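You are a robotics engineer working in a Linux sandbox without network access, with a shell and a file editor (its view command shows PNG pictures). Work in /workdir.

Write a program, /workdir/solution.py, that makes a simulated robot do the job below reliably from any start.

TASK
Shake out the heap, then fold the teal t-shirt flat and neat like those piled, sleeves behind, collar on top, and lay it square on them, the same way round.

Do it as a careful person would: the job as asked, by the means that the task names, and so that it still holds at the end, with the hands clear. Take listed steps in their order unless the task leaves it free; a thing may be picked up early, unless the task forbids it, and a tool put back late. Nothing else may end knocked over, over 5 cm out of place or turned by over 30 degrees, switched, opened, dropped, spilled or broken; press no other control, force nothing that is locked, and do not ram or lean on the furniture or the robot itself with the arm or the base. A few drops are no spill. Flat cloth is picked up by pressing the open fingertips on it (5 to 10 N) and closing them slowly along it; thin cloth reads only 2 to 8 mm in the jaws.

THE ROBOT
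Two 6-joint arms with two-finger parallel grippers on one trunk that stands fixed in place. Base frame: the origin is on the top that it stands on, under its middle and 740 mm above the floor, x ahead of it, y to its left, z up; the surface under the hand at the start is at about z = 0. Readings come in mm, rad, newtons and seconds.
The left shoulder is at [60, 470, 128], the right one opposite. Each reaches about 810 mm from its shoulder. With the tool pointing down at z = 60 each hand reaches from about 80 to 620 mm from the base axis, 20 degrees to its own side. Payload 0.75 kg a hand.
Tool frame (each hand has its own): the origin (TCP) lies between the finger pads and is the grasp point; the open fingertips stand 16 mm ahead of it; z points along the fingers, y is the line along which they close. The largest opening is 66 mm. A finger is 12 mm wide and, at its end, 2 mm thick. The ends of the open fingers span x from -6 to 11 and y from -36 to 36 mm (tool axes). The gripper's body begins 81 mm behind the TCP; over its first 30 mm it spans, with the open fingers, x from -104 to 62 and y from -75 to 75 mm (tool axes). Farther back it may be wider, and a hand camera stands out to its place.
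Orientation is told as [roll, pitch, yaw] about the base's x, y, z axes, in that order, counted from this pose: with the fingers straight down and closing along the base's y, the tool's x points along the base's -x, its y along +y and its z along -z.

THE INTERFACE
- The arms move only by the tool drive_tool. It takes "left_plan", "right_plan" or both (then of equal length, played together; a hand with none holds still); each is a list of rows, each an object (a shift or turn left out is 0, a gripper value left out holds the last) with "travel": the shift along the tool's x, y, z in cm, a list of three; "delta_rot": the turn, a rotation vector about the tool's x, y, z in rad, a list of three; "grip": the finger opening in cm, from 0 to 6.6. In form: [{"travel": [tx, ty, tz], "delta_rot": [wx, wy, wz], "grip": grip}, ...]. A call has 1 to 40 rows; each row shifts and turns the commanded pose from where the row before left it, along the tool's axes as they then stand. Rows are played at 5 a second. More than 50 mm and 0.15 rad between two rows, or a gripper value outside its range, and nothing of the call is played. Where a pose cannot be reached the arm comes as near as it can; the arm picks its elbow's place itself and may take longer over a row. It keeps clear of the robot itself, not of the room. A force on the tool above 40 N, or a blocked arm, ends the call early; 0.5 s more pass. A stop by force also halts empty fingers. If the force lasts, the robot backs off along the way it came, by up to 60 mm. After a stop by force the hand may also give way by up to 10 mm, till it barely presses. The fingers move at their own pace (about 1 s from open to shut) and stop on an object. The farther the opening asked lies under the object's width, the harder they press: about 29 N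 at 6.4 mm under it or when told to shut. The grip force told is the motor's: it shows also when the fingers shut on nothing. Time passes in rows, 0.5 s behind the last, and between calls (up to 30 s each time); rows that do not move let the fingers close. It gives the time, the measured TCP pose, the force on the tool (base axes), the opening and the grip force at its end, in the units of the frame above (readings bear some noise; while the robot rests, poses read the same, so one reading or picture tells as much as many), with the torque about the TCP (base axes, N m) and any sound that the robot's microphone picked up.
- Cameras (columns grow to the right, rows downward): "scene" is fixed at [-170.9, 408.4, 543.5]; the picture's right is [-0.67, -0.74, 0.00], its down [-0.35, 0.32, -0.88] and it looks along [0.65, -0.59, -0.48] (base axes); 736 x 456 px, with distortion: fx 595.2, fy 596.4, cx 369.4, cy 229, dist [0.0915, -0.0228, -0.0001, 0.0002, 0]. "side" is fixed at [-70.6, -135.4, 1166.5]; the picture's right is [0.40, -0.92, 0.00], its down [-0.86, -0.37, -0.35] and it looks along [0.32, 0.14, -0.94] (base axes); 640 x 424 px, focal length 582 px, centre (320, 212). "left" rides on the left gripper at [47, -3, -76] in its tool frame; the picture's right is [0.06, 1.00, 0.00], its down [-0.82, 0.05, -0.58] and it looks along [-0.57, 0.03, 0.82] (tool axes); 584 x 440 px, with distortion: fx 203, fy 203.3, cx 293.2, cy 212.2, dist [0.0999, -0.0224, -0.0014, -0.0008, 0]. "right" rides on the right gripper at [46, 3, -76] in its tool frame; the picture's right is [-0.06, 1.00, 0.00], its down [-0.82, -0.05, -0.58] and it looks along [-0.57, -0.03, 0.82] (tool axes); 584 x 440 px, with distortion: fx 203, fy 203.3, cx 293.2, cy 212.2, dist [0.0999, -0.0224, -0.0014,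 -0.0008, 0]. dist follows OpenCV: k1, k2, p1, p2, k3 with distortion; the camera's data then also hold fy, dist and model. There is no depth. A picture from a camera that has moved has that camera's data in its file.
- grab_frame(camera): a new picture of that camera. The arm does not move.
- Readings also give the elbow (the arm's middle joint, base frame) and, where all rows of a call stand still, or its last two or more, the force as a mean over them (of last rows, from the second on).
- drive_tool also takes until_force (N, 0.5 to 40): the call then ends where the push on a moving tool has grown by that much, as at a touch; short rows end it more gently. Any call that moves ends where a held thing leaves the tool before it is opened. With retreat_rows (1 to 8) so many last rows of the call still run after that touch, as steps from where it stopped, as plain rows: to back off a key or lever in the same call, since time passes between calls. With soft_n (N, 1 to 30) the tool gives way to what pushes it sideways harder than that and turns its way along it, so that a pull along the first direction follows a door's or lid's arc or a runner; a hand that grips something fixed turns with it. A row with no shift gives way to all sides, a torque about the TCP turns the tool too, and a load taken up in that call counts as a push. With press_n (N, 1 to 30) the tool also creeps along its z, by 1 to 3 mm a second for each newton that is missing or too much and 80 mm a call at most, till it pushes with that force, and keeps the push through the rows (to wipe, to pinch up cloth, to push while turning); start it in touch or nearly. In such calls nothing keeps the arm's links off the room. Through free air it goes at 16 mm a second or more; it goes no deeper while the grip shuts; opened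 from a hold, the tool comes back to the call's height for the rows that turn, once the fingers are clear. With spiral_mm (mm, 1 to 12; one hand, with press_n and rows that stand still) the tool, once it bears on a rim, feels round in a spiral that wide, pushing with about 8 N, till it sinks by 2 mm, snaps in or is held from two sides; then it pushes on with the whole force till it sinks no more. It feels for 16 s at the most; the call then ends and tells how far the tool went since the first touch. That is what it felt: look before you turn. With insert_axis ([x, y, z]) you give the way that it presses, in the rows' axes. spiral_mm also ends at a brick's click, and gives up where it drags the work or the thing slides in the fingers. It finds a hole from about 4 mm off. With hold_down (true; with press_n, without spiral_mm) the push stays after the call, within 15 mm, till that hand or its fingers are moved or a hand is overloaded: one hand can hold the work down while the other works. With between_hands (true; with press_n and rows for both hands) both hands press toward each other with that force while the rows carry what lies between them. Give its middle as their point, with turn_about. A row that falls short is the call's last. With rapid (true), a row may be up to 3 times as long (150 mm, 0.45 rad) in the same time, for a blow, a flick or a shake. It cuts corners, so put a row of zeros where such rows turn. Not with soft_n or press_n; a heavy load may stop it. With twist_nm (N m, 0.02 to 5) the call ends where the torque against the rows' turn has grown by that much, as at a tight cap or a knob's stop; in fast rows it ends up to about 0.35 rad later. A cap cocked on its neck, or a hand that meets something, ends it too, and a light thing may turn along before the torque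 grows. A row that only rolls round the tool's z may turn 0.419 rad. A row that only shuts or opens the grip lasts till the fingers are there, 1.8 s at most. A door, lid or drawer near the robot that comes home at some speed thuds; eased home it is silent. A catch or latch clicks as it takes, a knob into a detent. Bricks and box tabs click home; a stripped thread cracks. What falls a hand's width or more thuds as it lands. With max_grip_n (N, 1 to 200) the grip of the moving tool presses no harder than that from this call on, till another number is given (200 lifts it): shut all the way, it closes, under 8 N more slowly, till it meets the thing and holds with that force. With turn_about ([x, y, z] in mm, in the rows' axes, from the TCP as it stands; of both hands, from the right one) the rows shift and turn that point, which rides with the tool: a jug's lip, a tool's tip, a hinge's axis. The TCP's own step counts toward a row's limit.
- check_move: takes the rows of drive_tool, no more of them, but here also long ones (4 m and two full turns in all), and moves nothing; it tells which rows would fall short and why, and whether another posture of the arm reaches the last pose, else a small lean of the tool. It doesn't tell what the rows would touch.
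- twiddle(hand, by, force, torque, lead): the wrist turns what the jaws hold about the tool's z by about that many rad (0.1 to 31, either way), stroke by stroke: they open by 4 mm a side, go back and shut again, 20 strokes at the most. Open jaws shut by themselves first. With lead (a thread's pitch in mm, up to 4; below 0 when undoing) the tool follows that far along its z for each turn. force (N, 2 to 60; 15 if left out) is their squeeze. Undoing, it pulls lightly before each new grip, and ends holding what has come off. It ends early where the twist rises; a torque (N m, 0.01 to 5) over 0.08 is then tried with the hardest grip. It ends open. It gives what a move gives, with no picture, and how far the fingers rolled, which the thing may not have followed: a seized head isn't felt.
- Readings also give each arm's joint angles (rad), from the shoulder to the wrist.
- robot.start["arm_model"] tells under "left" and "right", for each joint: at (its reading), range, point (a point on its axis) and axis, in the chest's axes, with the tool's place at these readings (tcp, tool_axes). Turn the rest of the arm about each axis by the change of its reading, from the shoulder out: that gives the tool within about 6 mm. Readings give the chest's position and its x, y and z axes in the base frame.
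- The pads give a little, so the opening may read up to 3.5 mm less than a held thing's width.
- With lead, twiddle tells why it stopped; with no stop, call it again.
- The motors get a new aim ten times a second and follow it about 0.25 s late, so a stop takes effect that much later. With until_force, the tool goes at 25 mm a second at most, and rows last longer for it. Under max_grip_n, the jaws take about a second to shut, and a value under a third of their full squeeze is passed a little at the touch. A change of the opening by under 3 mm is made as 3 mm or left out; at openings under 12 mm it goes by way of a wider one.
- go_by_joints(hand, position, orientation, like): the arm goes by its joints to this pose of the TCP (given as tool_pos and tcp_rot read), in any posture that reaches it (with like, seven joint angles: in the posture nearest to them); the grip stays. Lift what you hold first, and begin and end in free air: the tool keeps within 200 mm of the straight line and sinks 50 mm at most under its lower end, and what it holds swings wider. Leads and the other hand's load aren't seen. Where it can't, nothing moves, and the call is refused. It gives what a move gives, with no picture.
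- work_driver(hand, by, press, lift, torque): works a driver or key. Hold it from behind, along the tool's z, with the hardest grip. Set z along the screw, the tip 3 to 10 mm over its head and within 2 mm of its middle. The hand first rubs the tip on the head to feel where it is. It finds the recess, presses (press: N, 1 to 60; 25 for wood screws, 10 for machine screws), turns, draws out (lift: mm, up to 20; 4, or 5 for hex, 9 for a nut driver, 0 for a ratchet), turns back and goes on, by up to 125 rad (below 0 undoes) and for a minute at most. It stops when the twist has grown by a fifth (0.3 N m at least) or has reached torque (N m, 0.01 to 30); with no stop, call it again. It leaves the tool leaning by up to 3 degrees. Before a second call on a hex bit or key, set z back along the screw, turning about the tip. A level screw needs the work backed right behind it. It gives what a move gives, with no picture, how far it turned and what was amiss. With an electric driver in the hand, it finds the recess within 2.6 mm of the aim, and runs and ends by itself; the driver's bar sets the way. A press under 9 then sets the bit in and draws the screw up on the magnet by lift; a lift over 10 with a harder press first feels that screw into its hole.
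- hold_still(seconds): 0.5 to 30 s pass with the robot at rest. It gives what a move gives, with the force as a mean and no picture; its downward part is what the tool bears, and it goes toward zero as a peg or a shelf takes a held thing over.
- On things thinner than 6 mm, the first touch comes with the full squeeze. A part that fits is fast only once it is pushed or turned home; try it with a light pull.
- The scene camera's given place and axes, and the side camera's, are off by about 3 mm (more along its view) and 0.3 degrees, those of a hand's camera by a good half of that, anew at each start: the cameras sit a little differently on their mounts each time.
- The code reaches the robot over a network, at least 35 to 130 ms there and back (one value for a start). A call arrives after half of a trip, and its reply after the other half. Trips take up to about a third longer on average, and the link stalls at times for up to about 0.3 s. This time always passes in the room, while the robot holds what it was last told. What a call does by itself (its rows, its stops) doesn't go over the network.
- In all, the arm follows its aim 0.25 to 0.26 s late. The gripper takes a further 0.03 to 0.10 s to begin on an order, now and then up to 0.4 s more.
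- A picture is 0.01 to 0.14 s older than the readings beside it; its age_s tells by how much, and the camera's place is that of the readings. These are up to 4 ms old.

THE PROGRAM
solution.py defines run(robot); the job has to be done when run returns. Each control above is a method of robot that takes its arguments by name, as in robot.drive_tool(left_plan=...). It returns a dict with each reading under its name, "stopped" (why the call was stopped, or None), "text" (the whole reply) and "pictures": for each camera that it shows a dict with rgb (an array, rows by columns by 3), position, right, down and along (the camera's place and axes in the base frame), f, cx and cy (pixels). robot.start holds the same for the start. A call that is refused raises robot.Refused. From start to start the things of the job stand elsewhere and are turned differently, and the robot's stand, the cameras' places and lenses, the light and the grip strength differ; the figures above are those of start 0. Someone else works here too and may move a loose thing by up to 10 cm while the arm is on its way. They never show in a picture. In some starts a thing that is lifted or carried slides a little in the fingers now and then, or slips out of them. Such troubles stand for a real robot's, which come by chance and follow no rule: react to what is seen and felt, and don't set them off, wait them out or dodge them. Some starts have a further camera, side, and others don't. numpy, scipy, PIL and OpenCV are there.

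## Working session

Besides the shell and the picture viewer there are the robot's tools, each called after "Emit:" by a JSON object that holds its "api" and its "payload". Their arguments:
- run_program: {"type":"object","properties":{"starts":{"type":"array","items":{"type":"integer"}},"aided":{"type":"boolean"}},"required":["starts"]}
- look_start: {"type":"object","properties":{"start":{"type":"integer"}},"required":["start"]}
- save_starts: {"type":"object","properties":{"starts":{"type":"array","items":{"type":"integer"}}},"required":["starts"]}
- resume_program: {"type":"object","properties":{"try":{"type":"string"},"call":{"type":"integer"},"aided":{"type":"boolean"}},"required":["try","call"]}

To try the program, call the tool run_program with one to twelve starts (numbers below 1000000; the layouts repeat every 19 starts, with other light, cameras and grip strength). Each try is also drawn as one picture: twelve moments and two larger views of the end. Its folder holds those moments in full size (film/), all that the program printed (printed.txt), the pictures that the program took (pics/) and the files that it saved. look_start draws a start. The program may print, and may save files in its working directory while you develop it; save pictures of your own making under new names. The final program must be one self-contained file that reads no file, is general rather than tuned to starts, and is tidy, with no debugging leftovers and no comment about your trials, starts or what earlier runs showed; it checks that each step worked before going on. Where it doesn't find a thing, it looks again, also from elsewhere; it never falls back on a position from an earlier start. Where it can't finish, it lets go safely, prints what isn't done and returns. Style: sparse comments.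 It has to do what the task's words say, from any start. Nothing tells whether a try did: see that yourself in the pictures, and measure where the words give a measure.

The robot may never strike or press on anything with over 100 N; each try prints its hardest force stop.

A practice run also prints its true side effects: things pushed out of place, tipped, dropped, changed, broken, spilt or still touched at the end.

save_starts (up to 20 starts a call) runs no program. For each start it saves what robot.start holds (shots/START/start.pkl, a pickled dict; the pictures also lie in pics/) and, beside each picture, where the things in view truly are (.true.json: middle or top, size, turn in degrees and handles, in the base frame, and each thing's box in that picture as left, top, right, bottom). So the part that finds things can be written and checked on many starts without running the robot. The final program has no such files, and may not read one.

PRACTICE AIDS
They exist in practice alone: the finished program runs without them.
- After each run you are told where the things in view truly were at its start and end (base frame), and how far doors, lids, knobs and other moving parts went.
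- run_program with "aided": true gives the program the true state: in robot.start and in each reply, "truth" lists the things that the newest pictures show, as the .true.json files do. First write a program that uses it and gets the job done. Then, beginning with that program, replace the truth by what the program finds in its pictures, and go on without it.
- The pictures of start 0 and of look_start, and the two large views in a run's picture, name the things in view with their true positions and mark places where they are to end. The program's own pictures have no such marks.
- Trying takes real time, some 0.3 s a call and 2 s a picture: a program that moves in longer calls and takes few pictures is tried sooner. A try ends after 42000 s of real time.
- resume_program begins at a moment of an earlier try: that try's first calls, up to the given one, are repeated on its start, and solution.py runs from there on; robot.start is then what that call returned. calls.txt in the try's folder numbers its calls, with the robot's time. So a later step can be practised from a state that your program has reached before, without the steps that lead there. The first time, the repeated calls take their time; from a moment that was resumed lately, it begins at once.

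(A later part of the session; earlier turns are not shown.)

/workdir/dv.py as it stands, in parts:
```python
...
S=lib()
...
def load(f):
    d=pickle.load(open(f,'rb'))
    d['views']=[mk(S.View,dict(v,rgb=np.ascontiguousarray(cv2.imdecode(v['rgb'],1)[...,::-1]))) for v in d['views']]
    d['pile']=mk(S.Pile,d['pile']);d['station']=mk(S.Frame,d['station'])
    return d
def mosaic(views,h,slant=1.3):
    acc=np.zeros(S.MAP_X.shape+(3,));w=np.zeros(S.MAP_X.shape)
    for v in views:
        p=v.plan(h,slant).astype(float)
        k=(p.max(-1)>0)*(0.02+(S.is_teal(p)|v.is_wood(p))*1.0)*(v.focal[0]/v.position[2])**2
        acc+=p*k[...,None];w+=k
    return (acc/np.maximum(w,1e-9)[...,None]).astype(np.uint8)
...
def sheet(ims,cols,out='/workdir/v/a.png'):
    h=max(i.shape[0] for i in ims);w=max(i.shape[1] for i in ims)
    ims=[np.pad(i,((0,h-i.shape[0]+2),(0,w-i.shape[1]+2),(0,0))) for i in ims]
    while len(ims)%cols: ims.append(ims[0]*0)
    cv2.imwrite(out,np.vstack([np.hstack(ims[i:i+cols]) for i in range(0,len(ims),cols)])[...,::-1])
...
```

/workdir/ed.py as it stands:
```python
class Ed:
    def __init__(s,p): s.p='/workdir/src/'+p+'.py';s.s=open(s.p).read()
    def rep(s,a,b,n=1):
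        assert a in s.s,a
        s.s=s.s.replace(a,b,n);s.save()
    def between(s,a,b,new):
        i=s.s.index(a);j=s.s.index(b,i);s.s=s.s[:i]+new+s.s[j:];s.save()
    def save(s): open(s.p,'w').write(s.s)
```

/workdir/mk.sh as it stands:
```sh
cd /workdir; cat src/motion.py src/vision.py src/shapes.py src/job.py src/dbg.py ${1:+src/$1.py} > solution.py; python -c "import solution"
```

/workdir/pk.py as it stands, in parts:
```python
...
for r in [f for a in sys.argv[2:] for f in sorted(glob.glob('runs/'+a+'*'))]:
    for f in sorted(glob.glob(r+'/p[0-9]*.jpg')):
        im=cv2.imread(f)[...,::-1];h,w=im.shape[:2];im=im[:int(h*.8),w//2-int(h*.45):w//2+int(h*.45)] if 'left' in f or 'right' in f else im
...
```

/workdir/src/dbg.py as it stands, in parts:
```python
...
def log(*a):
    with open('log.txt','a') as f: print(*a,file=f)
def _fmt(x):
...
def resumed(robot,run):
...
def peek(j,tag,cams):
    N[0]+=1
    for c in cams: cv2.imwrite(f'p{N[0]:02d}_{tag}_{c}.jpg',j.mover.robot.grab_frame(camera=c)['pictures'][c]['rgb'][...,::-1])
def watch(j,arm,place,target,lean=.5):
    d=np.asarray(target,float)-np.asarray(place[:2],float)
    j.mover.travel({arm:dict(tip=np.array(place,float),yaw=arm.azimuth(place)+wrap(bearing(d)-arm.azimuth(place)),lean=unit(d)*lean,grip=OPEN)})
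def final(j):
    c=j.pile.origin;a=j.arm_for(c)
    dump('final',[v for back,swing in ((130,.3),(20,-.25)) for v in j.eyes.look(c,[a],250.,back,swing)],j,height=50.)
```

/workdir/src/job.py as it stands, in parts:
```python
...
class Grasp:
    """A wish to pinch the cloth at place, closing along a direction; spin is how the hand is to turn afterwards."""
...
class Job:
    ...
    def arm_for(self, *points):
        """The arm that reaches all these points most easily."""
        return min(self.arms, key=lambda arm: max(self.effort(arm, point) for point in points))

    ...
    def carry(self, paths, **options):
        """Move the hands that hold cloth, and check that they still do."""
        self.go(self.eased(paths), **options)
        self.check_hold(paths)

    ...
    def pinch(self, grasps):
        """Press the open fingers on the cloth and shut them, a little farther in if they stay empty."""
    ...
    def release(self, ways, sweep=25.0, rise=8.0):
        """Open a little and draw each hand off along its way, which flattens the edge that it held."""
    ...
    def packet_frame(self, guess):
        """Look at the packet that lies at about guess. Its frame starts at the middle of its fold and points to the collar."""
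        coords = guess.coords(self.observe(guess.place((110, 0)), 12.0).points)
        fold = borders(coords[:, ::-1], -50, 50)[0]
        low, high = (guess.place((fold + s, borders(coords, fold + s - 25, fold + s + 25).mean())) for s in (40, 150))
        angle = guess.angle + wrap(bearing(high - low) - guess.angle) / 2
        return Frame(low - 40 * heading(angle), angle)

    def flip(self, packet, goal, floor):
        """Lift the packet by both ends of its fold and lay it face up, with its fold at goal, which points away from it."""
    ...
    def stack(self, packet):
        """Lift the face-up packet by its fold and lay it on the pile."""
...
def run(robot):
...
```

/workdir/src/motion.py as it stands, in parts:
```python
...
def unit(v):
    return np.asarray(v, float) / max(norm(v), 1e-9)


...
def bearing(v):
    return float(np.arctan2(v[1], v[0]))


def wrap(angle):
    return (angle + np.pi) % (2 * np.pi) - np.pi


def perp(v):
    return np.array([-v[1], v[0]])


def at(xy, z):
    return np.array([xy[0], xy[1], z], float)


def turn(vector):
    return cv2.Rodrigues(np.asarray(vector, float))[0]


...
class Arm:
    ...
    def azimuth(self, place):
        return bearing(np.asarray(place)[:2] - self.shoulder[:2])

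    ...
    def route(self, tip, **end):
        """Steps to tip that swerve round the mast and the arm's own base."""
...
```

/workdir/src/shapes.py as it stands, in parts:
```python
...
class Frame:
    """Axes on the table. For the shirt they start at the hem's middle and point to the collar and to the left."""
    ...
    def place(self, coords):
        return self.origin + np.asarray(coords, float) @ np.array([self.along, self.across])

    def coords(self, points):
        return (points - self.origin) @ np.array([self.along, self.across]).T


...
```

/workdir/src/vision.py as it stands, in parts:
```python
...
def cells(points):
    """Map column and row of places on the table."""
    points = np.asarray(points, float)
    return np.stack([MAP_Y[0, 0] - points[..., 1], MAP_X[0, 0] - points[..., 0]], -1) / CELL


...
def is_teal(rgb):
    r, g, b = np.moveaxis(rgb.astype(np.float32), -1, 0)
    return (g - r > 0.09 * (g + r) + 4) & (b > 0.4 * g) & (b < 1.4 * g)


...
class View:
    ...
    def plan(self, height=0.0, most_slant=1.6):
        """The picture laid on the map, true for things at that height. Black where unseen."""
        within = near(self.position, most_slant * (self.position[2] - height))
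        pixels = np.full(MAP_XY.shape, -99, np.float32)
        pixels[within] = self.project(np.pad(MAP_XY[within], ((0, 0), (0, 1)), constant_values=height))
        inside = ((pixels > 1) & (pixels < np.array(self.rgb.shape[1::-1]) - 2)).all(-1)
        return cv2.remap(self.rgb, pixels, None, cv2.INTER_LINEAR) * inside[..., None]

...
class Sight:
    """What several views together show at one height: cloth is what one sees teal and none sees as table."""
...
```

```bash
cd /workdir && cat runs/025_start38/log.txt | cut -c1-200; cat > xv.py <<'E'
"""all dumps and peeks of experiment runs. xv.py zoom run..."""
from dv import *
z=float(sys.argv[1]);ims=[];cols=int(os.environ.get('COLS',4));W=int(400*z)
def inframe(m,fr,box,z):
    sv=np.stack(np.meshgrid(np.arange(box[1],box[0],-2/z),np.arange(box[2],-box[2],-2/z),indexing='ij'),-1)
    return cv2.remap(m,S.cells(fr.place(sv)).astype(np.float32),None,cv2.INTER_CUBIC),lambda c:(int((box[2]-c[1])*z/2),int((box[1]-c[0])*z/2))
for r in [f for a in sys.argv[2:] for f in sorted(glob.glob('runs/'+a+'*'))]:
    fs=sorted(glob.glob(r+'/p[0-9]*.jpg')+glob.glob(r+'/[0-9]*_look.pkl')+glob.glob(r+'/[0-9]*_final.pkl'),key=lambda f:os.path.basename(f).lstrip('p'))
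    for f in fs[int(os.environ.get('F',0)):]:
        new=[]
        if f.endswith('jpg'):
            if os.environ.get('NOSIDE') and 'side' in f: continue
            im=cv2.imread(f)[...,::-1];h,w=im.shape[:2];im=im[:int(h*.8),w//2-int(h*.45):w//2+int(h*.45)] if 'left' in f or 'right' in f else im
            new=[cv2.resize(im,None,fx=W/im.shape[1],fy=W/im.shape[1],interpolation=cv2.INTER_AREA)]
        elif 'look' in f:
            d=load(f);s=S.Sight(d['views'],d['height'],d['pile']);fr=S.Frame(s.points.mean(0) if len(s.points) else d['pile'].origin,d['station'].angle)
            im,px=inframe(mosaic([v for v in d['views'] if v.focal[0]<260],d['height']),fr,(-160,160,180),z*2.2);new=[im]
        else:
            d=load(f);p=d['pile'];fr=S.Frame(p.origin,p.angle+np.pi)
            for v in [v for v in d['views'] if v.focal[0]<260][:2]:
                im,px=inframe(v.plan(55,2.5),fr,(-160,160,180),z*2.2);cv2.rectangle(im,px((p.length/2,p.width/2)),px((-p.length/2,-p.width/2)),(255,0,0),1)
                cv2.circle(im,px(fr.coords(p.flower)),4,(255,0,0),-1);new.append(im)
        for im in new: im=np.ascontiguousarray(im);cv2.putText(im,r[5:8]+' '+os.path.basename(f)[:-4],(4,14),0,.45,(255,255,0),1);ims.append(im)
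    while len(ims)%cols: ims.append(ims[0]*0)
sheet(ims,cols)
E
python xv.py 1.0 025
```

```text
cwd /workdir/runs/025_start38
> observe call 0 [[365.2 -32.9], 12.00]
  go 1 t256 real 996  | l [261. 138. 360.] e [ 0.  0. -2.] F [ 4. -6.  4.] o 66.1 | r [ 251. -197.  360.] e [ 1. -1. -1.] F [3. 4. 3.] o 66.1
< observe Sight(41388,white 0)
  dump 1 look calls 4
packet Frame([255.7 -16.6],-8.6)
> pinch call 4 [{left:G([272.3  39.5],-9,sp 0.0), right:G([254.9 -75.2],-9,sp 0.0)}]
< plan_grasps [{left:{yaw:-1.72, lean:[-0.1 -0.5], grip:45.00}, right:{yaw:1.42, lean:[0.1 0.5], grip:45.00}}, 5.50]
  reg 138(4,2.0) 128(3,0.7)
  go 5 t260 real 1002  | l [272.  40. 135.] e [ 0. -1.  9.] F [ 2. -2.  6.] o 44.8 | r [255. -75. 135.] e [2. 1. 6.] F [1. 1. 5.] o 44.8
  reg 16(3,2.1) -
  go 9 t262 real 1010  | l [272.  40.  40.] e [ 2. -3. 11.] F [ 0. -2.  5.] o 44.8 | r [255. -75.  40.] e [3. 2. 9.] F [0. 1. 6.] o 44.8
  go 10 t263 real 1025  | l [272.  40.   0.] e [ 2. -4. 13.] F [ 1. -2.  9.] o 44.8 | r [255. -75.   2.] e [ 3.  3. 13.] F [ 2.  1. 10.] o 44.8
  go 11 t266 real 1066  | l [272.  40.   0.] e [ 2. -3. 13.] F [0. 2. 8.] o 6.1 | r [255. -75.   2.] e [ 4.  4. 13.] F [2. 1. 8.] o 7.2
  go 12 t269 real 1104  | l [343.  29. 260.] e [-7. -0.  4.] F [-11.  12. -10.] o 5.7 | r [326. -86. 260.] e [-6. -3.  4.] F [-8. -7. -8.] o 6.8
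  go 13 t271 real 1129  | l [193.  52. 280.] e [-1.  0. -0.] F [  6. -13.   6.] o 5.7 | r [176. -63. 280.] e [-3. -0. -1.] F [ 4. 12.  6.] o 6.8
  spy hang left lean [-0.1 -0.5] z axis [-0.4 -4.8 -8.8] x axis [ 0.9  8.7 -4.8] along [ 9.4 -3.4] tip [-229.  -304.1]
  go 16 t276 real 1181  | l [421.  17.  18.] e [-4. -1.  7.] F [-17.  14.   0.] o 5.7 | r [403. -98.  18.] e [-4.  1.  7.] F [-11.  -6.   1.] o 6.8
  go 17 t278 real 1201  | l [445.  13. 128.] e [ 0.  2. -9.] F [11. -8. -4.] o 27.7 | r [ 428. -101.  128.] e [-4. -2. -9.] F [ 1.  2. -6.] o 27.7
> observe call 17 [[324.9 -27.1], 12.00]
  go 18 t280 real 1203  | l [231. 149. 360.] e [-5.  2. -1.] F [-0.  1. -9.] o 65.7 | r [ 222. -199.  360.] e [-4. -5. -2.] F [ 2.  2. -6.] o 65.7
< observe Sight(48208,white 8636)
  dump 3 look calls 21
face up Frame([446.2 -48.8],171.1) in goal [13.3 -3.3]
> stack call 21 [Frame([446.2 -48.8],171.1)]
> pinch call 21 [{left:G([423.5 -45.3],171,sp -0.7)}]
< plan_grasps [{left:{yaw:-1.73, lean:[-0.  -0.2], grip:66.00}}, 18.52]
  reg 132(4,1.7) 151(1,0.9)
  go 22 t285 real 1208  | l [424. -45. 135.] e [ 2. -0.  5.] F [-15.  19.  -5.] o 65.7 | r [ 290. -410.  300.] e [-0.  4.  5.] F [0. 1. 5.] o 65.7
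  reg -
  go 25 t286 real 1210  | l [424. -45.  40.] e [ 4. -3. 12.] F [ 3. -3.  4.] o 65.7
  go 26 t287 real 1215  | l [424. -45.  -3.] e [ 2. -1. 12.] F [-1.  2.  7.] o 65.7
  go 27 t288 real 1223  | l [424. -45.  -7.] e [ 3. -2. 16.] F [ 4. -5. 10.] o 65.7
  go 28 t290 real 1251  | l [424. -45.  -8.] e [-1. -6. 15.] F [  7. -11.  11.] o 9.1
  go 29 t294 real 1282  | l [318. -29. 290.] e [  1.   0. -12.] F [ 11. -18.   5.] o 6.5
  go 30 t297 real 1318  | l [360. 314. 295.] e [ 3.  1. -5.] F [12. -6.  6.] o 6.5
  spy hang left lean [-0. -0.] z axis [  0.3  -0.1 -10. ] x axis [2.9 9.6 0. ] along [ 9.4 -3.4] tip [-159.4    1.5]
  go 33 t301 real 1374  | l [576. 235.  51.] e [-2.  0.  4.] F [-6.  3.  3.] o 6.5
  spy down left lean [-0.6  0.2] z axis [  0.   -0.2 -10. ] x axis [ 3.   9.6 -0.2] along [ 9.4 -3.4] tip [66.1 -0.5]
  go 36 t308 real 1450  | l [604. 224. 161.] e [ -1.   1. -16.] F [ 24. -11.   6.] o 28.5
  go 37 t311 real 1454  | l [425. 419. 250.] e [ 0.  6. -5.] F [13.  1.  6.] o 66.1
  reg 13(33,18.9)
  go 40 t314 real 1457  | l [392. 197. 250.] e [-2. -0. -2.] F [-9. 10. -8.] o 66.1
  reg 64(5,0.5)
  go 43 t318 real 1461  | l [486. 411. 250.] e [-1. -0. -4.] F [-13.  -1.  -7.] o 66.1
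  reg 30(4,4.6)
  go 46 t322 real 1465  | l [345. 236. 250.] e [ 1. -0.  0.] F [-2.  4. -3.] o 66.1
  dump 6 final calls 48
  reg 82(6,1.2)
  go 49 t323 real 1466  | l [345. 236. 250.] e [1. 0. 0.] F [-0.  2. -1.] o 66.1 | r [ 290. -410.  300.] e [-1.  4.  3.] F [-1.  1. -1.] o 65.7
  go 50 t324 real 1467  | l [290. 410. 300.] e [ 1. -1. -7.] F [ 0. -1. -7.] o 66.1 | r [ 290. -410.  300.] e [-1.  4.  3.] F [-1.  1. -1.] o 65.7
```

View /workdir/v/a.png

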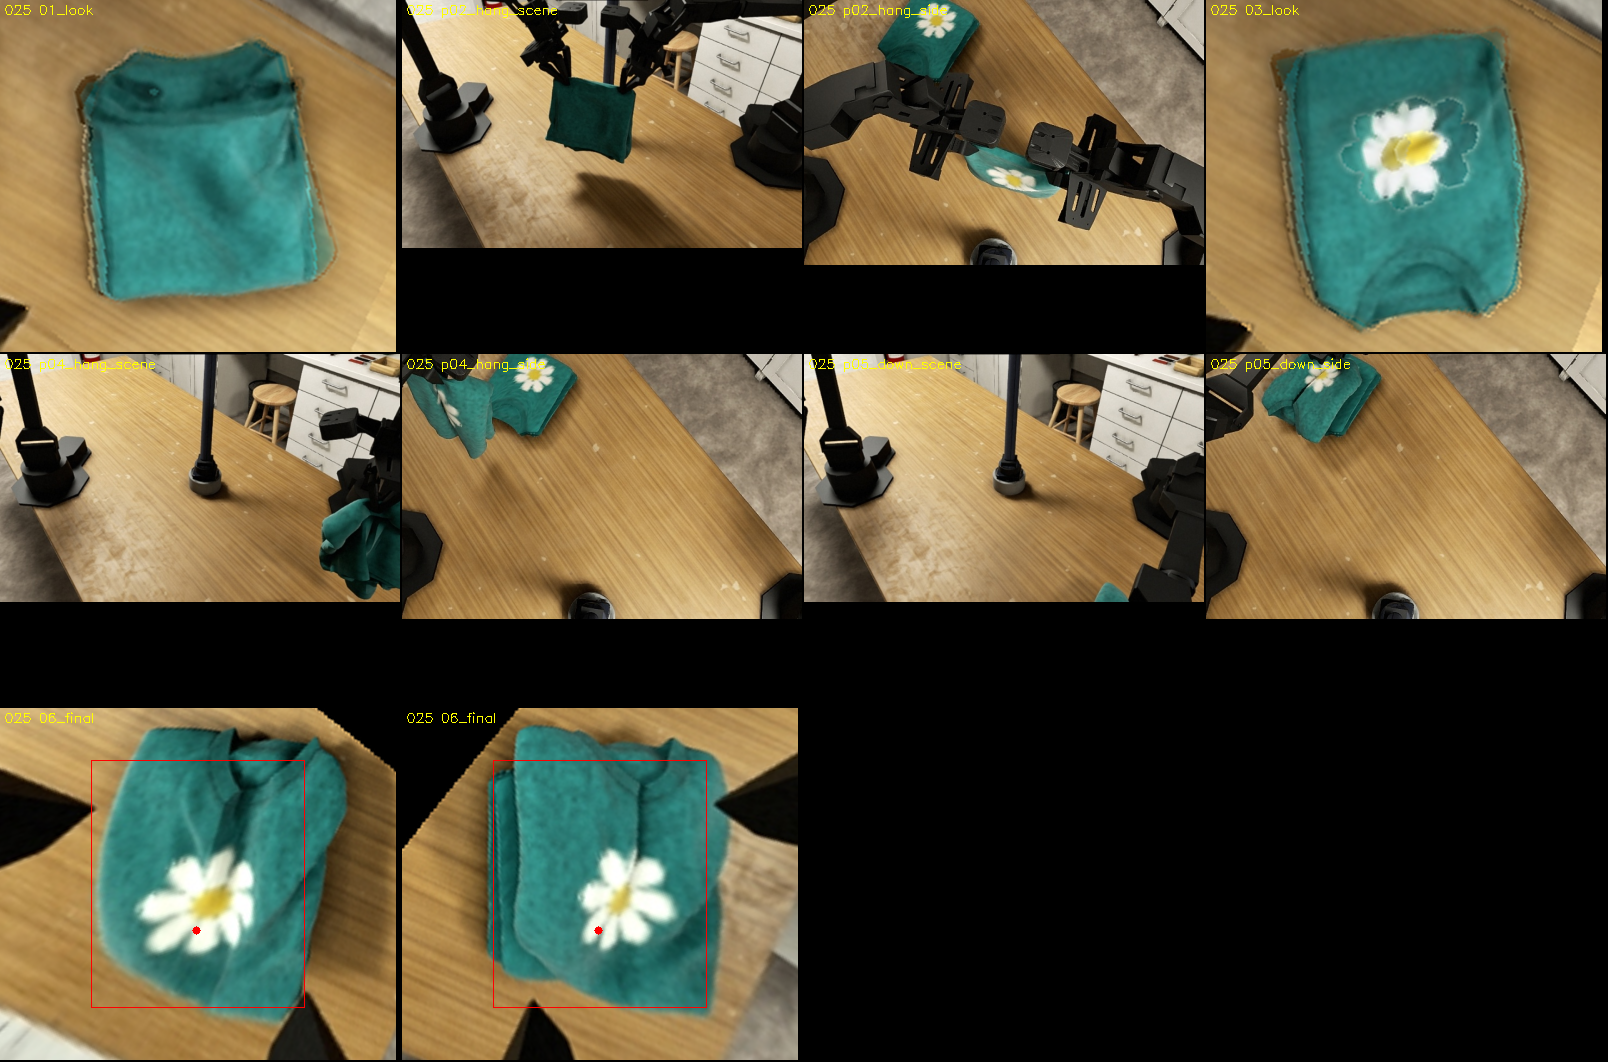

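```bash
cd /workdir && python - <<'E'
import cv2,glob,numpy as np
from dv import sheet,S
ims=[]
for n in (47,48,53,38,39,42,43,45,51):
    for c in ('scene','side'):
        f=glob.glob(f'runs/024_start{n}/p*_hang_{c}.jpg')
        if not f: ims.append(np.zeros((300,300,3),np.uint8));continue
        im=cv2.imread(f[0])[...,::-1];t=S.is_teal(im);t=cv2.morphologyEx(t.astype(np.uint8),cv2.MORPH_OPEN,np.ones((5,5)))
        ys,xs=np.nonzero(t)
        if not len(xs): ims.append(np.zeros((300,300,3),np.uint8));continue
        cx,cy=int(xs.mean()),int(ys.mean());r=130 if c=='scene' else 100
        im=np.pad(im,((r,r),(r,r),(0,0)))[cy:cy+2*r,cx:cx+2*r];im=cv2.resize((255*(im/255.)**.7).astype(np.uint8),(300,300));cv2.putText(im,f'{n} {c}',(4,14),0,.5,(255,255,0),1);ims.append(im)
sheet(ims,6)
E
grep -A14 '> stack' runs/024_start{47,48,53,42,45}/log.txt | grep 'plan_gr\| o [0-9]\.' | cut -c1-150
```

```text
runs/024_start47/log.txt-< plan_grasps [{left:{yaw:-1.62, lean:[0. 0.], grip:66.00}}, 7.23]
runs/024_start47/log.txt-  go 256 t386 real 2566  | l [325. -80.  -5.] e [ 5. -0. 10.] F [-3.  7.  8.] o 6.5
runs/024_start47/log.txt-  go 257 t389 real 2594  | l [432. -86. 290.] e [ -1.  -2. -20.] F [ 16. -23.   8.] o 6.2
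runs/024_start47/log.txt-  go 258 t394 real 2646  | l [-54. 100. 295.] e [-2.  3. -6.] F [ 4. 10. -8.] o 5.0
runs/024_start47/log.txt-  go 261 t399 real 2694  | l [ 88. 281.  51.] e [ 1. -1.  2.] F [-0. -3.  4.] o 5.0
runs/024_start48/log.txt-< plan_grasps [{left:{yaw:-1.61, lean:[0. 0.], grip:66.00}}, 4.99]
runs/024_start48/log.txt-  go 162 t250 real 1744  | l [321. -24.  -6.] e [10. -1. 14.] F [ 4. -4. 13.] o 8.2
runs/024_start48/log.txt-  go 163 t253 real 1805  | l [428. -28. 290.] e [  0.  -2. -21.] F [ 12. -16.   5.] o 6.8
runs/024_start48/log.txt-  go 164 t258 real 1882  | l [202. 322. 296.] e [-2. -1. -0.] F [ 5. -6.  5.] o 6.8
runs/024_start48/log.txt-  go 167 t262 real 1970  | l [430. 347.  52.] e [-5. -2.  1.] F [-16.   3.   3.] o 7.1
runs/024_start53/log.txt-< plan_grasps [{left:{yaw:-1.53, lean:[0. 0.], grip:66.00}}, 4.88]
runs/024_start53/log.txt-  go 216 t365 real 2294  | l [306. -45.  -6.] e [ 8. -1.  9.] F [ 1.  2. 11.] o 6.6
runs/024_start53/log.txt-  go 217 t368 real 2336  | l [413. -41. 290.] e [ -4.  -4. -27.] F [ 2. -4. -4.] o 6.3
runs/024_start53/log.txt-  go 218 t375 real 2405  | l [-194.  110.  295.] e [-5.  0. -8.] F [ 10.  14. -12.] o 6.2
runs/024_start53/log.txt-  go 221 t380 real 2454  | l [-111.  314.   62.] e [0. 0. 0.] F [-8. -0.  0.] o 6.2
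runs/024_start42/log.txt-< plan_grasps [{right:{yaw:1.81, lean:[0. 0.], grip:66.00}}, 2.81]
runs/024_start42/log.txt-  go 212 t365 real 2340  | r [283.  30.  -5.] e [10.  1.  8.] F [ 3.  6. 12.] o 5.8
runs/024_start42/log.txt-  go 213 t368 real 2373  | r [387.  56. 290.] e [ -2.   5. -25.] F [ 5. 12.  1.] o 5.4
runs/024_start42/log.txt-  go 214 t374 real 2441  | r [ 459. -484.  297.] e [-1.  2.  0.] F [-11.   1. -10.] o 5.0
runs/024_start42/log.txt-  go 217 t379 real 2495  | r [ 229. -473.   53.] e [4. 1. 3.] F [ 2. -0.  4.] o 5.4
runs/024_start45/log.txt-< plan_grasps [{left:{yaw:-1.56, lean:[0. 0.], grip:66.00}}, 6.98]
runs/024_start45/log.txt-  go 189 t312 real 2500  | l [255. -12.  -4.] e [ 6. -1.  8.] F [ 5. -9. 11.] o 6.3
runs/024_start45/log.txt-  go 190 t315 real 2532  | l [362. -11. 290.] e [  5.   4. -20.] F [  6. -10.  -0.] o 5.9
runs/024_start45/log.txt-  go 191 t319 real 2569  | l [382. 405. 294.] e [ -3.   4. -14.] F [11. -3.  6.] o 5.9
runs/024_start45/log.txt-  go 194 t324 real 2620  | l [534. 232.  50.] e [-8. 13. -4.] F [-9.  6. 10.] o 6.6
```

View /workdir/v/a.png

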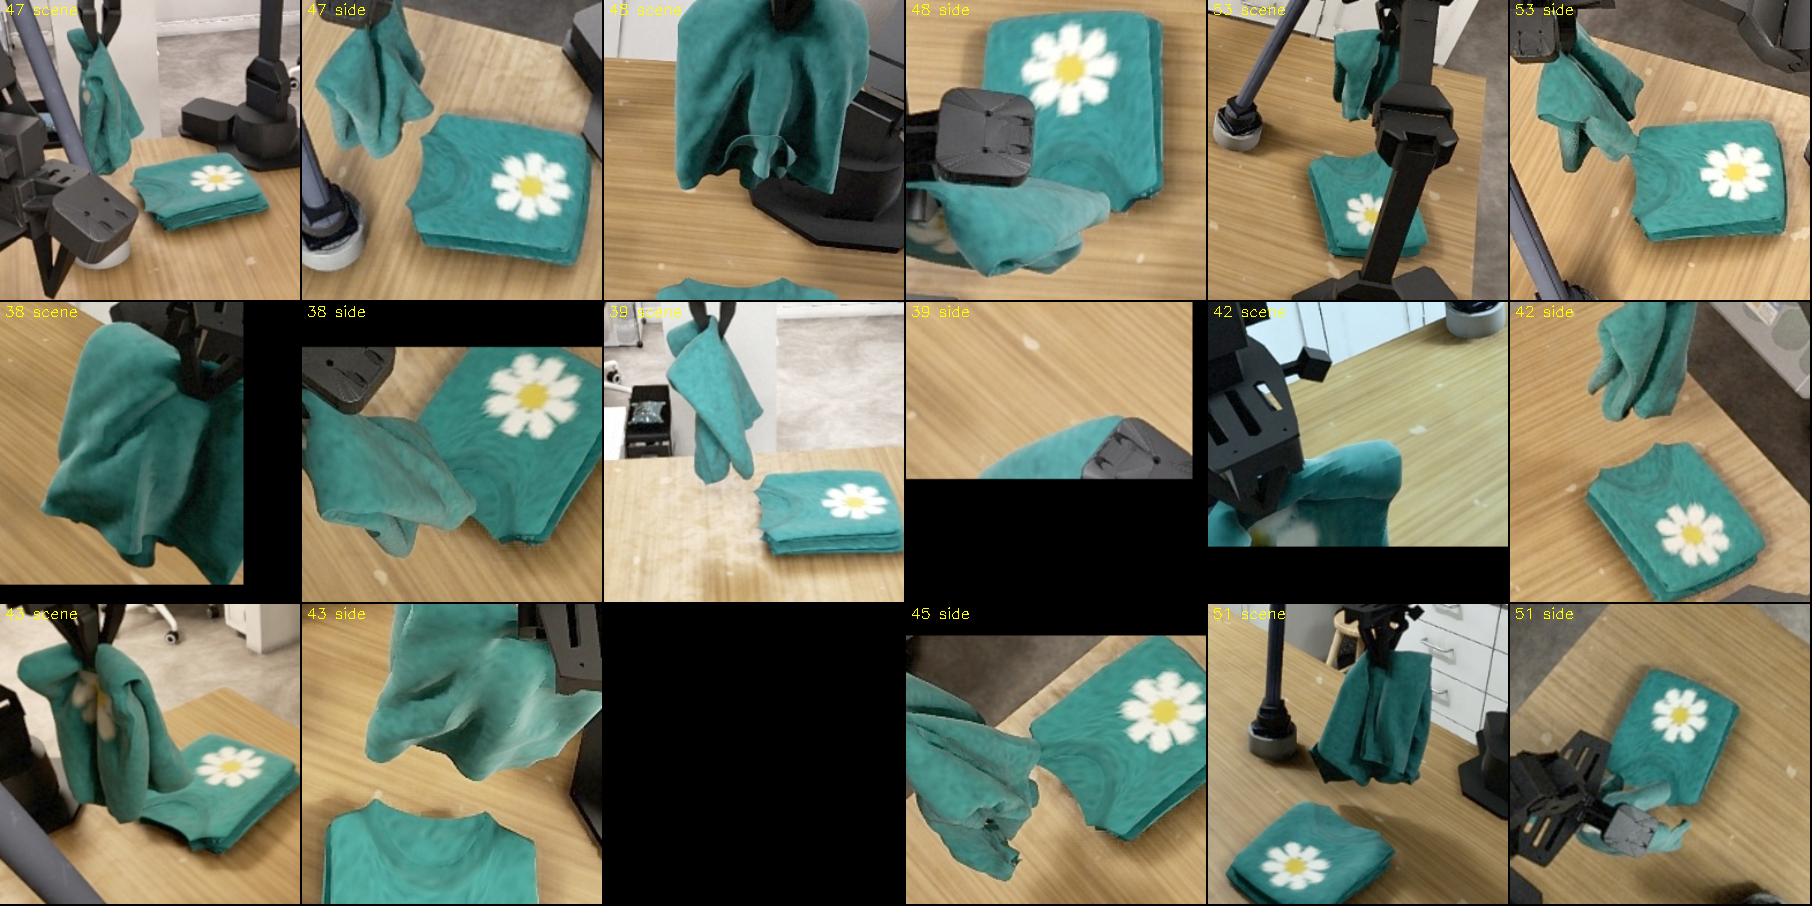

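```bash
cd /workdir && cat > src/e21.py <<'E'

def which(robot):
    import os
    n=int(os.getcwd().split('start')[-1].split('_')[0]);run=[r for r in sorted(os.listdir('/workdir/runs')) if r.startswith('024_') and r.endswith(f'start{n}')][0]
    l=[x for x in open(f'/workdir/runs/{run}/log.txt') if x.startswith('< fold_half')][-1]
    v=[float(x) for x in re.findall(r'-?\d+\.?\d*',l.split('Frame')[1])]
    return resumed(robot,run),Frame(v[:2],np.radians(v[2]))
def variant():
    q=open('/workdir/queue.txt').read().strip().split('\n');open('/workdir/queue.txt','w').write('\n'.join(q[1:]));log('VARIANT',q[0]);return q[0]
def one_hand(j,packet,spot,opening=45.,tilt=0.,face_up=False,take=20,closing=None,high=0):
    pile=j.pile;spot=np.array(spot,float);L=pile.length
    d=unit((L/2,0)-spot);H=((np.array([(L,60),(L,-60),(L-30,92),(L-30,-92)])-spot)@d).max()
    dw=packet.place(d)-packet.origin;p=packet.place(spot)
    target=pile.place((L/2-spot[0],-spot[1] if face_up else spot[1]));w=unit(target-pile.origin);target=target-take*w
    arm=j.arm_for(p,target,target-H*w);other=j.left if arm is j.right else j.right
    drift=arm.azimuth(target)-arm.azimuth(p)
    spin=drift+wrap(bearing(w)-bearing(-dw if face_up else dw)-drift)
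    c=dw if closing is None else packet.place(closing)-packet.origin
    side=perp(c)*np.sign(perp(c)@(p-arm.shoulder[:2]))
    j.pinch({arm:Grasp(p,c,tilt*side,opening,spin=spin-drift,leeway=0.)})
    lean0=arm.lean
    k=H/200
    watch(j,other,at(p+unit(other.shoulder[:2]-p)*330,230),p,1.0)
    j.carry({arm:[dict(tip=at(p+k*s*dw,k*z)) for s,z in ((7,75),(32,130),(62,180),(100,260))]+[dict(rows=3)]},speed=150)
    peek(j,'lift',[other.name,'scene'])
    R=turn([0,0,spin])[:2,:2]
    path=[dict(tip=at(target+k*s*w,pile.height+16+k*(z-16)),lean=R@lean0-b*w*(tilt==0)) for s,z,b in j.descent]
    j.carry({arm:arm.route(path[0]['tip'],yaw=arm.yaw+spin,lean=R@lean0)+[dict(rows=3)]},speed=150)
    peek(j,'hang',['side'])
    j.carry({arm:path[1:4]},speed=120)
    peek(j,'half',['side'])
    j.carry({arm:path[4:]},speed=120)
    j.release({arm:w},30)
    final(j)
def flipped(j,p):
    goal=Frame(p.place((180,0)),p.angle);j.flip(p,goal,0.)
    return j.packet_frame(Frame(goal.origin,goal.angle+np.pi))
def experiment(robot):
    j,p=which(robot);j.spy=lambda *a:0
    p=j.packet_frame(p);log('packet',_fmt(p))
    eval(variant())
E
./mk.sh e21; cat > queue.txt <<'E'
one_hand(j,p,(12,84))
one_hand(j,p,(23,0),66.,0.8)
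E
```

```text
(no output)
```

Emit:
{"api": "resume_program", "payload": {"try": "024_start38", "call": 167}}

```text
start 38: the program ran to its end; ended at 291 s after 29 calls; force stops 0; side effects: none; picture: runs/026_start38/film.png
truly, at the start (base frame, mm): teal t-shirt middle [247.0, 31.0, 32.0], its own corners (two of the hem, then the upper outer ends) [[301.0, -27.0, 1.0], [249.0, 24.0, 1.0], [292.0, 132.0, 1.0], [223.0, -60.0, 1.0]], the middle of its top edge [212.0, 110.0, 5.0], 21% lying open; folded teal t-shirt middle [506.0, 256.0, 31.0], turned 69.0 degrees; folded teal t-shirt middle [508.0, 253.0, 10.0], turned 67.0 degrees
truly, at the end (base frame, mm): teal t-shirt middle [489.0, 218.0, 53.0], its own corners (two of the hem, then the upper outer ends) [[375.0, 162.0, 8.0], [445.0, 267.0, 57.0], [482.0, 188.0, 60.0], [420.0, 136.0, 1.0]], the middle of its top edge [388.0, 227.0, 51.0], 26% lying open; folded teal t-shirt middle [506.0, 256.0, 31.0], turned 70.0 degrees; folded teal t-shirt middle [508.0, 253.0, 10.0], turned 67.0 degrees
```

Emit:
{"api": "resume_program", "payload": {"try": "024_start38", "call": 167}}

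```text
start 38: the program crashed; ended at 271 s after 14 calls; force stops 0; side effects: daisy tee is still touched; picture: runs/027_start38/film.png
truly, at the start (base frame, mm): teal t-shirt middle [247.0, 31.0, 32.0], its own corners (two of the hem, then the upper outer ends) [[301.0, -27.0, 1.0], [249.0, 24.0, 1.0], [292.0, 132.0, 1.0], [223.0, -60.0, 1.0]], the middle of its top edge [212.0, 110.0, 5.0], 21% lying open; folded teal t-shirt middle [506.0, 256.0, 31.0], turned 69.0 degrees; folded teal t-shirt middle [508.0, 253.0, 10.0], turned 67.0 degrees
truly, at the end (base frame, mm): teal t-shirt middle [342.0, -35.0, 15.0], its own corners (two of the hem, then the upper outer ends) [[423.0, -75.0, 25.0], [431.0, -14.0, 28.0], [324.0, -28.0, 16.0], [346.0, -81.0, 9.0]], the middle of its top edge [462.0, -60.0, 2.0], 25% lying open; folded teal t-shirt middle [508.0, 253.0, 10.0], turned 67.0 degrees; folded teal t-shirt middle [506.0, 256.0, 31.0], turned 69.0 degrees
Traceback (most recent call last):
  File "solution.py", line 320, in travel
    self.go(paths(goals))
    ~~~~~~~^^^^^^^^^^^^^^
  File "solution.py", line 1571, in _go2
    try: return _go(self,paths,*a,**k)
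                ~~~^^^^^^^^^^^^^^^^^^^
  File "solution.py", line 282, in go
    plans, aims = self.rows_for(paths, speed, options.get("rapid"))
                  ~~~~~~~~~~~~~^^^^^^^^^^^^^^^^^^^^^^^^^^^^^^^^^^^^
  File "solution.py", line 267, in rows_for
    raise NoWay("no smooth way for the arm")
<run_path>.NoWay: no smooth way for the arm

During handling of the above exception, another exception occurred:

Traceback (most recent call last):
  File "solution.py", line 1582, in run
    try: (globals().get('experiment') or _run)(Spy(robot))
         ~~~~~~~~~~~~~~~~~~~~~~~~~~~~~~~~~~~~~^^^^^^^^^^^^
  File "solution.py", line 1657, in experiment
    eval(variant())
    ~~~~^^^^^^^^^^^
  File "<string>", line 1, in <module>
  File "solution.py", line 1639, in one_hand
    watch(j,other,at(p+unit(other.shoulder[:2]-p)*330,230),p,1.0)
    ~~~~~^^^^^^^^^^^^^^^^^^^^^^^^^^^^^^^^^^^^^^^^^^^^^^^^^^^^^^^^
  File "solution.py", line 1613, in watch
    j.mover.travel({arm:dict(tip=np.array(place,float),yaw=arm.azimuth(place)+wrap(bearing(d)-arm.azimuth(place)),lean=unit(d)*lean,grip=OPEN)})
    ~~~~~~~~~~~~~~^^^^^^^^^^^^^^^^^^^^^^^^^^^^^^^^^^^^^^^^^^^^^^^^^^^^^^^^^^^^^^^^^^^^^^^^^^^^^^^^^^^^^^^^^^^^^^^^^^^^^^^^^^^^^^^^^^^^^^^^^^^^^^
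  File "solution.py", line 326, in travel
    self.go(paths({arm: goal}))
    ~~~~~~~^^^^^^^^^^^^^^^^^^^^
  File "solution.py", line 1571, in _go2
    try: return _go(self,paths,*a,**k)
                ~~~^^^^^^^^^^^^^^^^^^^
  File "solution.py", line 282, in go
    plans, aims = self.rows_for(paths, speed, options.get("rapid"))
                  ~~~~~~~~~~~~~^^^^^^^^^^^^^^^^^^^^^^^^^^^^^^^^^^^^
  File "solution.py", line 267, in rows_for
    raise NoWay("no smooth way for the arm")
<run_path>.NoWay: no smooth way for the arm
```

```bash
cd /workdir; grep -h 'VARIANT\|SETBACK\|Error\|plan_gr' runs/02[67]*/log.txt; F=1 COLS=6 python xv.py 0.75 026 027
```

```text
VARIANT one_hand(j,p,(12,84))
< plan_grasps [{left:{yaw:-2.42, lean:[-0. -0.], grip:45.00}}, 6.80]
VARIANT one_hand(j,p,(23,0),66.,0.8)
< plan_grasps [{left:{yaw:-1.72, lean:[-0.1 -0.8], grip:66.00}}, 6.19]
```

View /workdir/v/a.png

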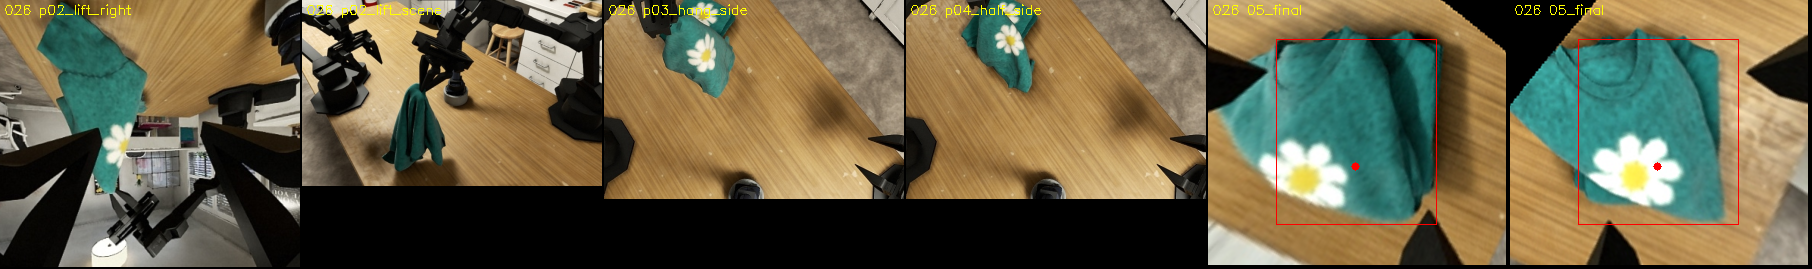

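```bash
cd /workdir && python - <<'E'
from ed import Ed
e=Ed('e21')
e.rep("    watch(j,other,at(p+unit(other.shoulder[:2]-p)*330,230),p,1.0)\n","""    try: watch(j,other,at(p+unit(other.shoulder[:2]-p)*300,330),p,.6)
    except Setback as x: log('no watch',x)
""")
E
./mk.sh e21; cat > queue.txt <<'E'
one_hand(j,p,(23,-8),66.,0.8)
one_hand(j,flipped(j,p),(23,8),66.,0.8,True)
E
```

```text
(no output)
```

Emit:
{"api": "resume_program", "payload": {"try": "024_start38", "call": 167}}

```text
start 38: the program ran to its end; ended at 294 s after 28 calls; force stops 0; side effects: none; picture: runs/028_start38/film.png
truly, at the start (base frame, mm): teal t-shirt middle [247.0, 31.0, 32.0], its own corners (two of the hem, then the upper outer ends) [[301.0, -27.0, 1.0], [249.0, 24.0, 1.0], [292.0, 132.0, 1.0], [223.0, -60.0, 1.0]], the middle of its top edge [212.0, 110.0, 5.0], 21% lying open; folded teal t-shirt middle [506.0, 256.0, 31.0], turned 69.0 degrees; folded teal t-shirt middle [508.0, 253.0, 10.0], turned 67.0 degrees
truly, at the end (base frame, mm): teal t-shirt middle [528.0, 256.0, 58.0], its own corners (two of the hem, then the upper outer ends) [[424.0, 258.0, 51.0], [503.0, 333.0, 64.0], [523.0, 258.0, 47.0], [480.0, 225.0, 70.0]], the middle of its top edge [431.0, 294.0, 43.0], 24% lying open; folded teal t-shirt middle [506.0, 256.0, 31.0], turned 69.0 degrees; folded teal t-shirt middle [508.0, 253.0, 10.0], turned 67.0 degrees
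```

Emit:
{"api": "resume_program", "payload": {"try": "024_start38", "call": 167}}

```text
start 38: the program ran to its end; ended at 319 s after 43 calls; force stops 0; side effects: none; picture: runs/029_start38/film.png
truly, at the start (base frame, mm): teal t-shirt middle [247.0, 31.0, 32.0], its own corners (two of the hem, then the upper outer ends) [[301.0, -27.0, 1.0], [249.0, 24.0, 1.0], [292.0, 132.0, 1.0], [223.0, -60.0, 1.0]], the middle of its top edge [212.0, 110.0, 5.0], 21% lying open; folded teal t-shirt middle [506.0, 256.0, 31.0], turned 69.0 degrees; folded teal t-shirt middle [508.0, 253.0, 10.0], turned 67.0 degrees
truly, at the end (base frame, mm): teal t-shirt middle [507.0, 270.0, 58.0], its own corners (two of the hem, then the upper outer ends) [[404.0, 234.0, 51.0], [455.0, 348.0, 46.0], [441.0, 316.0, 43.0], [444.0, 241.0, 54.0]], the middle of its top edge [406.0, 332.0, 63.0], 28% lying open; folded teal t-shirt middle [506.0, 256.0, 31.0], turned 69.0 degrees; folded teal t-shirt middle [508.0, 253.0, 10.0], turned 67.0 degrees
```

```bash
cd /workdir; grep -h 'VARIANT\|SETBACK\|Error\|plan_gr\| o [0-9]\.' runs/02[89]*/log.txt | cut -c1-200; F=1 COLS=4 python xv.py 1.0 028 029
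```

```text
VARIANT one_hand(j,p,(23,-8),66.,0.8)
< plan_grasps [{left:{yaw:-1.63, lean:[-0.  -0.8], grip:66.00}}, 6.14]
  go 11 t270 real 129  | l [277. -28.  -4.] e [ 8. -3. 17.] F [ 1. -0. 10.] o 6.5
  go 13 t277 real 214  | l [381. -34. 269.] e [-1.  3.  1.] F [-13.  14.  -9.] o 6.1
  go 16 t281 real 260  | l [359. 330. 304.] e [ 1.  3. -1.] F [-3. -1. -7.] o 5.3
  go 18 t284 real 284  | l [458. 284. 180.] e [-1.  4.  2.] F [-13.   2.  -3.] o 5.3
  go 20 t286 real 314  | l [575. 229.  51.] e [-2.  4.  6.] F [-24.   6.   2.] o 5.3
VARIANT one_hand(j,flipped(j,p),(23,8),66.,0.8,True)
< plan_grasps [{left:{yaw:-1.72, lean:[-0.1 -0.5], grip:45.00}, right:{yaw:1.42, lean:[0.1 0.5], grip:45.00}}, 5.50]
  go 11 t269 real 103  | l [272.  40.   0.] e [ 3. -3. 13.] F [-2.  4.  8.] o 8.4 | r [255. -75.   2.] e [ 4.  4. 13.] F [3. 2. 9.] o 7.6
  go 12 t272 real 130  | l [344.  29. 260.] e [-7. -0.  3.] F [-11.  11.  -9.] o 7.6 | r [326. -86. 260.] e [-6. -4.  4.] F [-7. -7. -7.] o 7.2
  go 13 t274 real 148  | l [193.  52. 280.] e [-1. -0. -1.] F [  5. -13.   8.] o 7.6 | r [176. -63. 280.] e [-3. -0. -1.] F [ 5. 12.  6.] o 7.2
  go 14 t278 real 182  | l [421.  17.  18.] e [-4. -1.  6.] F [-17.  14.  -0.] o 7.6 | r [403. -98.  18.] e [-5.  2.  7.] F [-11.  -6.   2.] o 6.8
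< plan_grasps [{left:{yaw:-1.81, lean:[-0.2 -0.8], grip:66.00}}, 7.25]
  go 26 t294 real 246  | l [418. -52.  -5.] e [-0. -5. 16.] F [-5.  4.  8.] o 4.9
  go 28 t300 real 295  | l [318. -27. 269.] e [  1.   2. -15.] F [ 5. -5. -3.] o 4.6
  go 31 t305 real 322  | l [359. 330. 304.] e [-3.  4. -1.] F [-11.  -2.  -8.] o 4.6
  go 33 t308 real 337  | l [458. 284. 180.] e [-2.  5. -1.] F [-11.   2.  -2.] o 4.6
  go 35 t310 real 361  | l [575. 229.  51.] e [-1.  4.  2.] F [-23.   6.   2.] o 4.6
```

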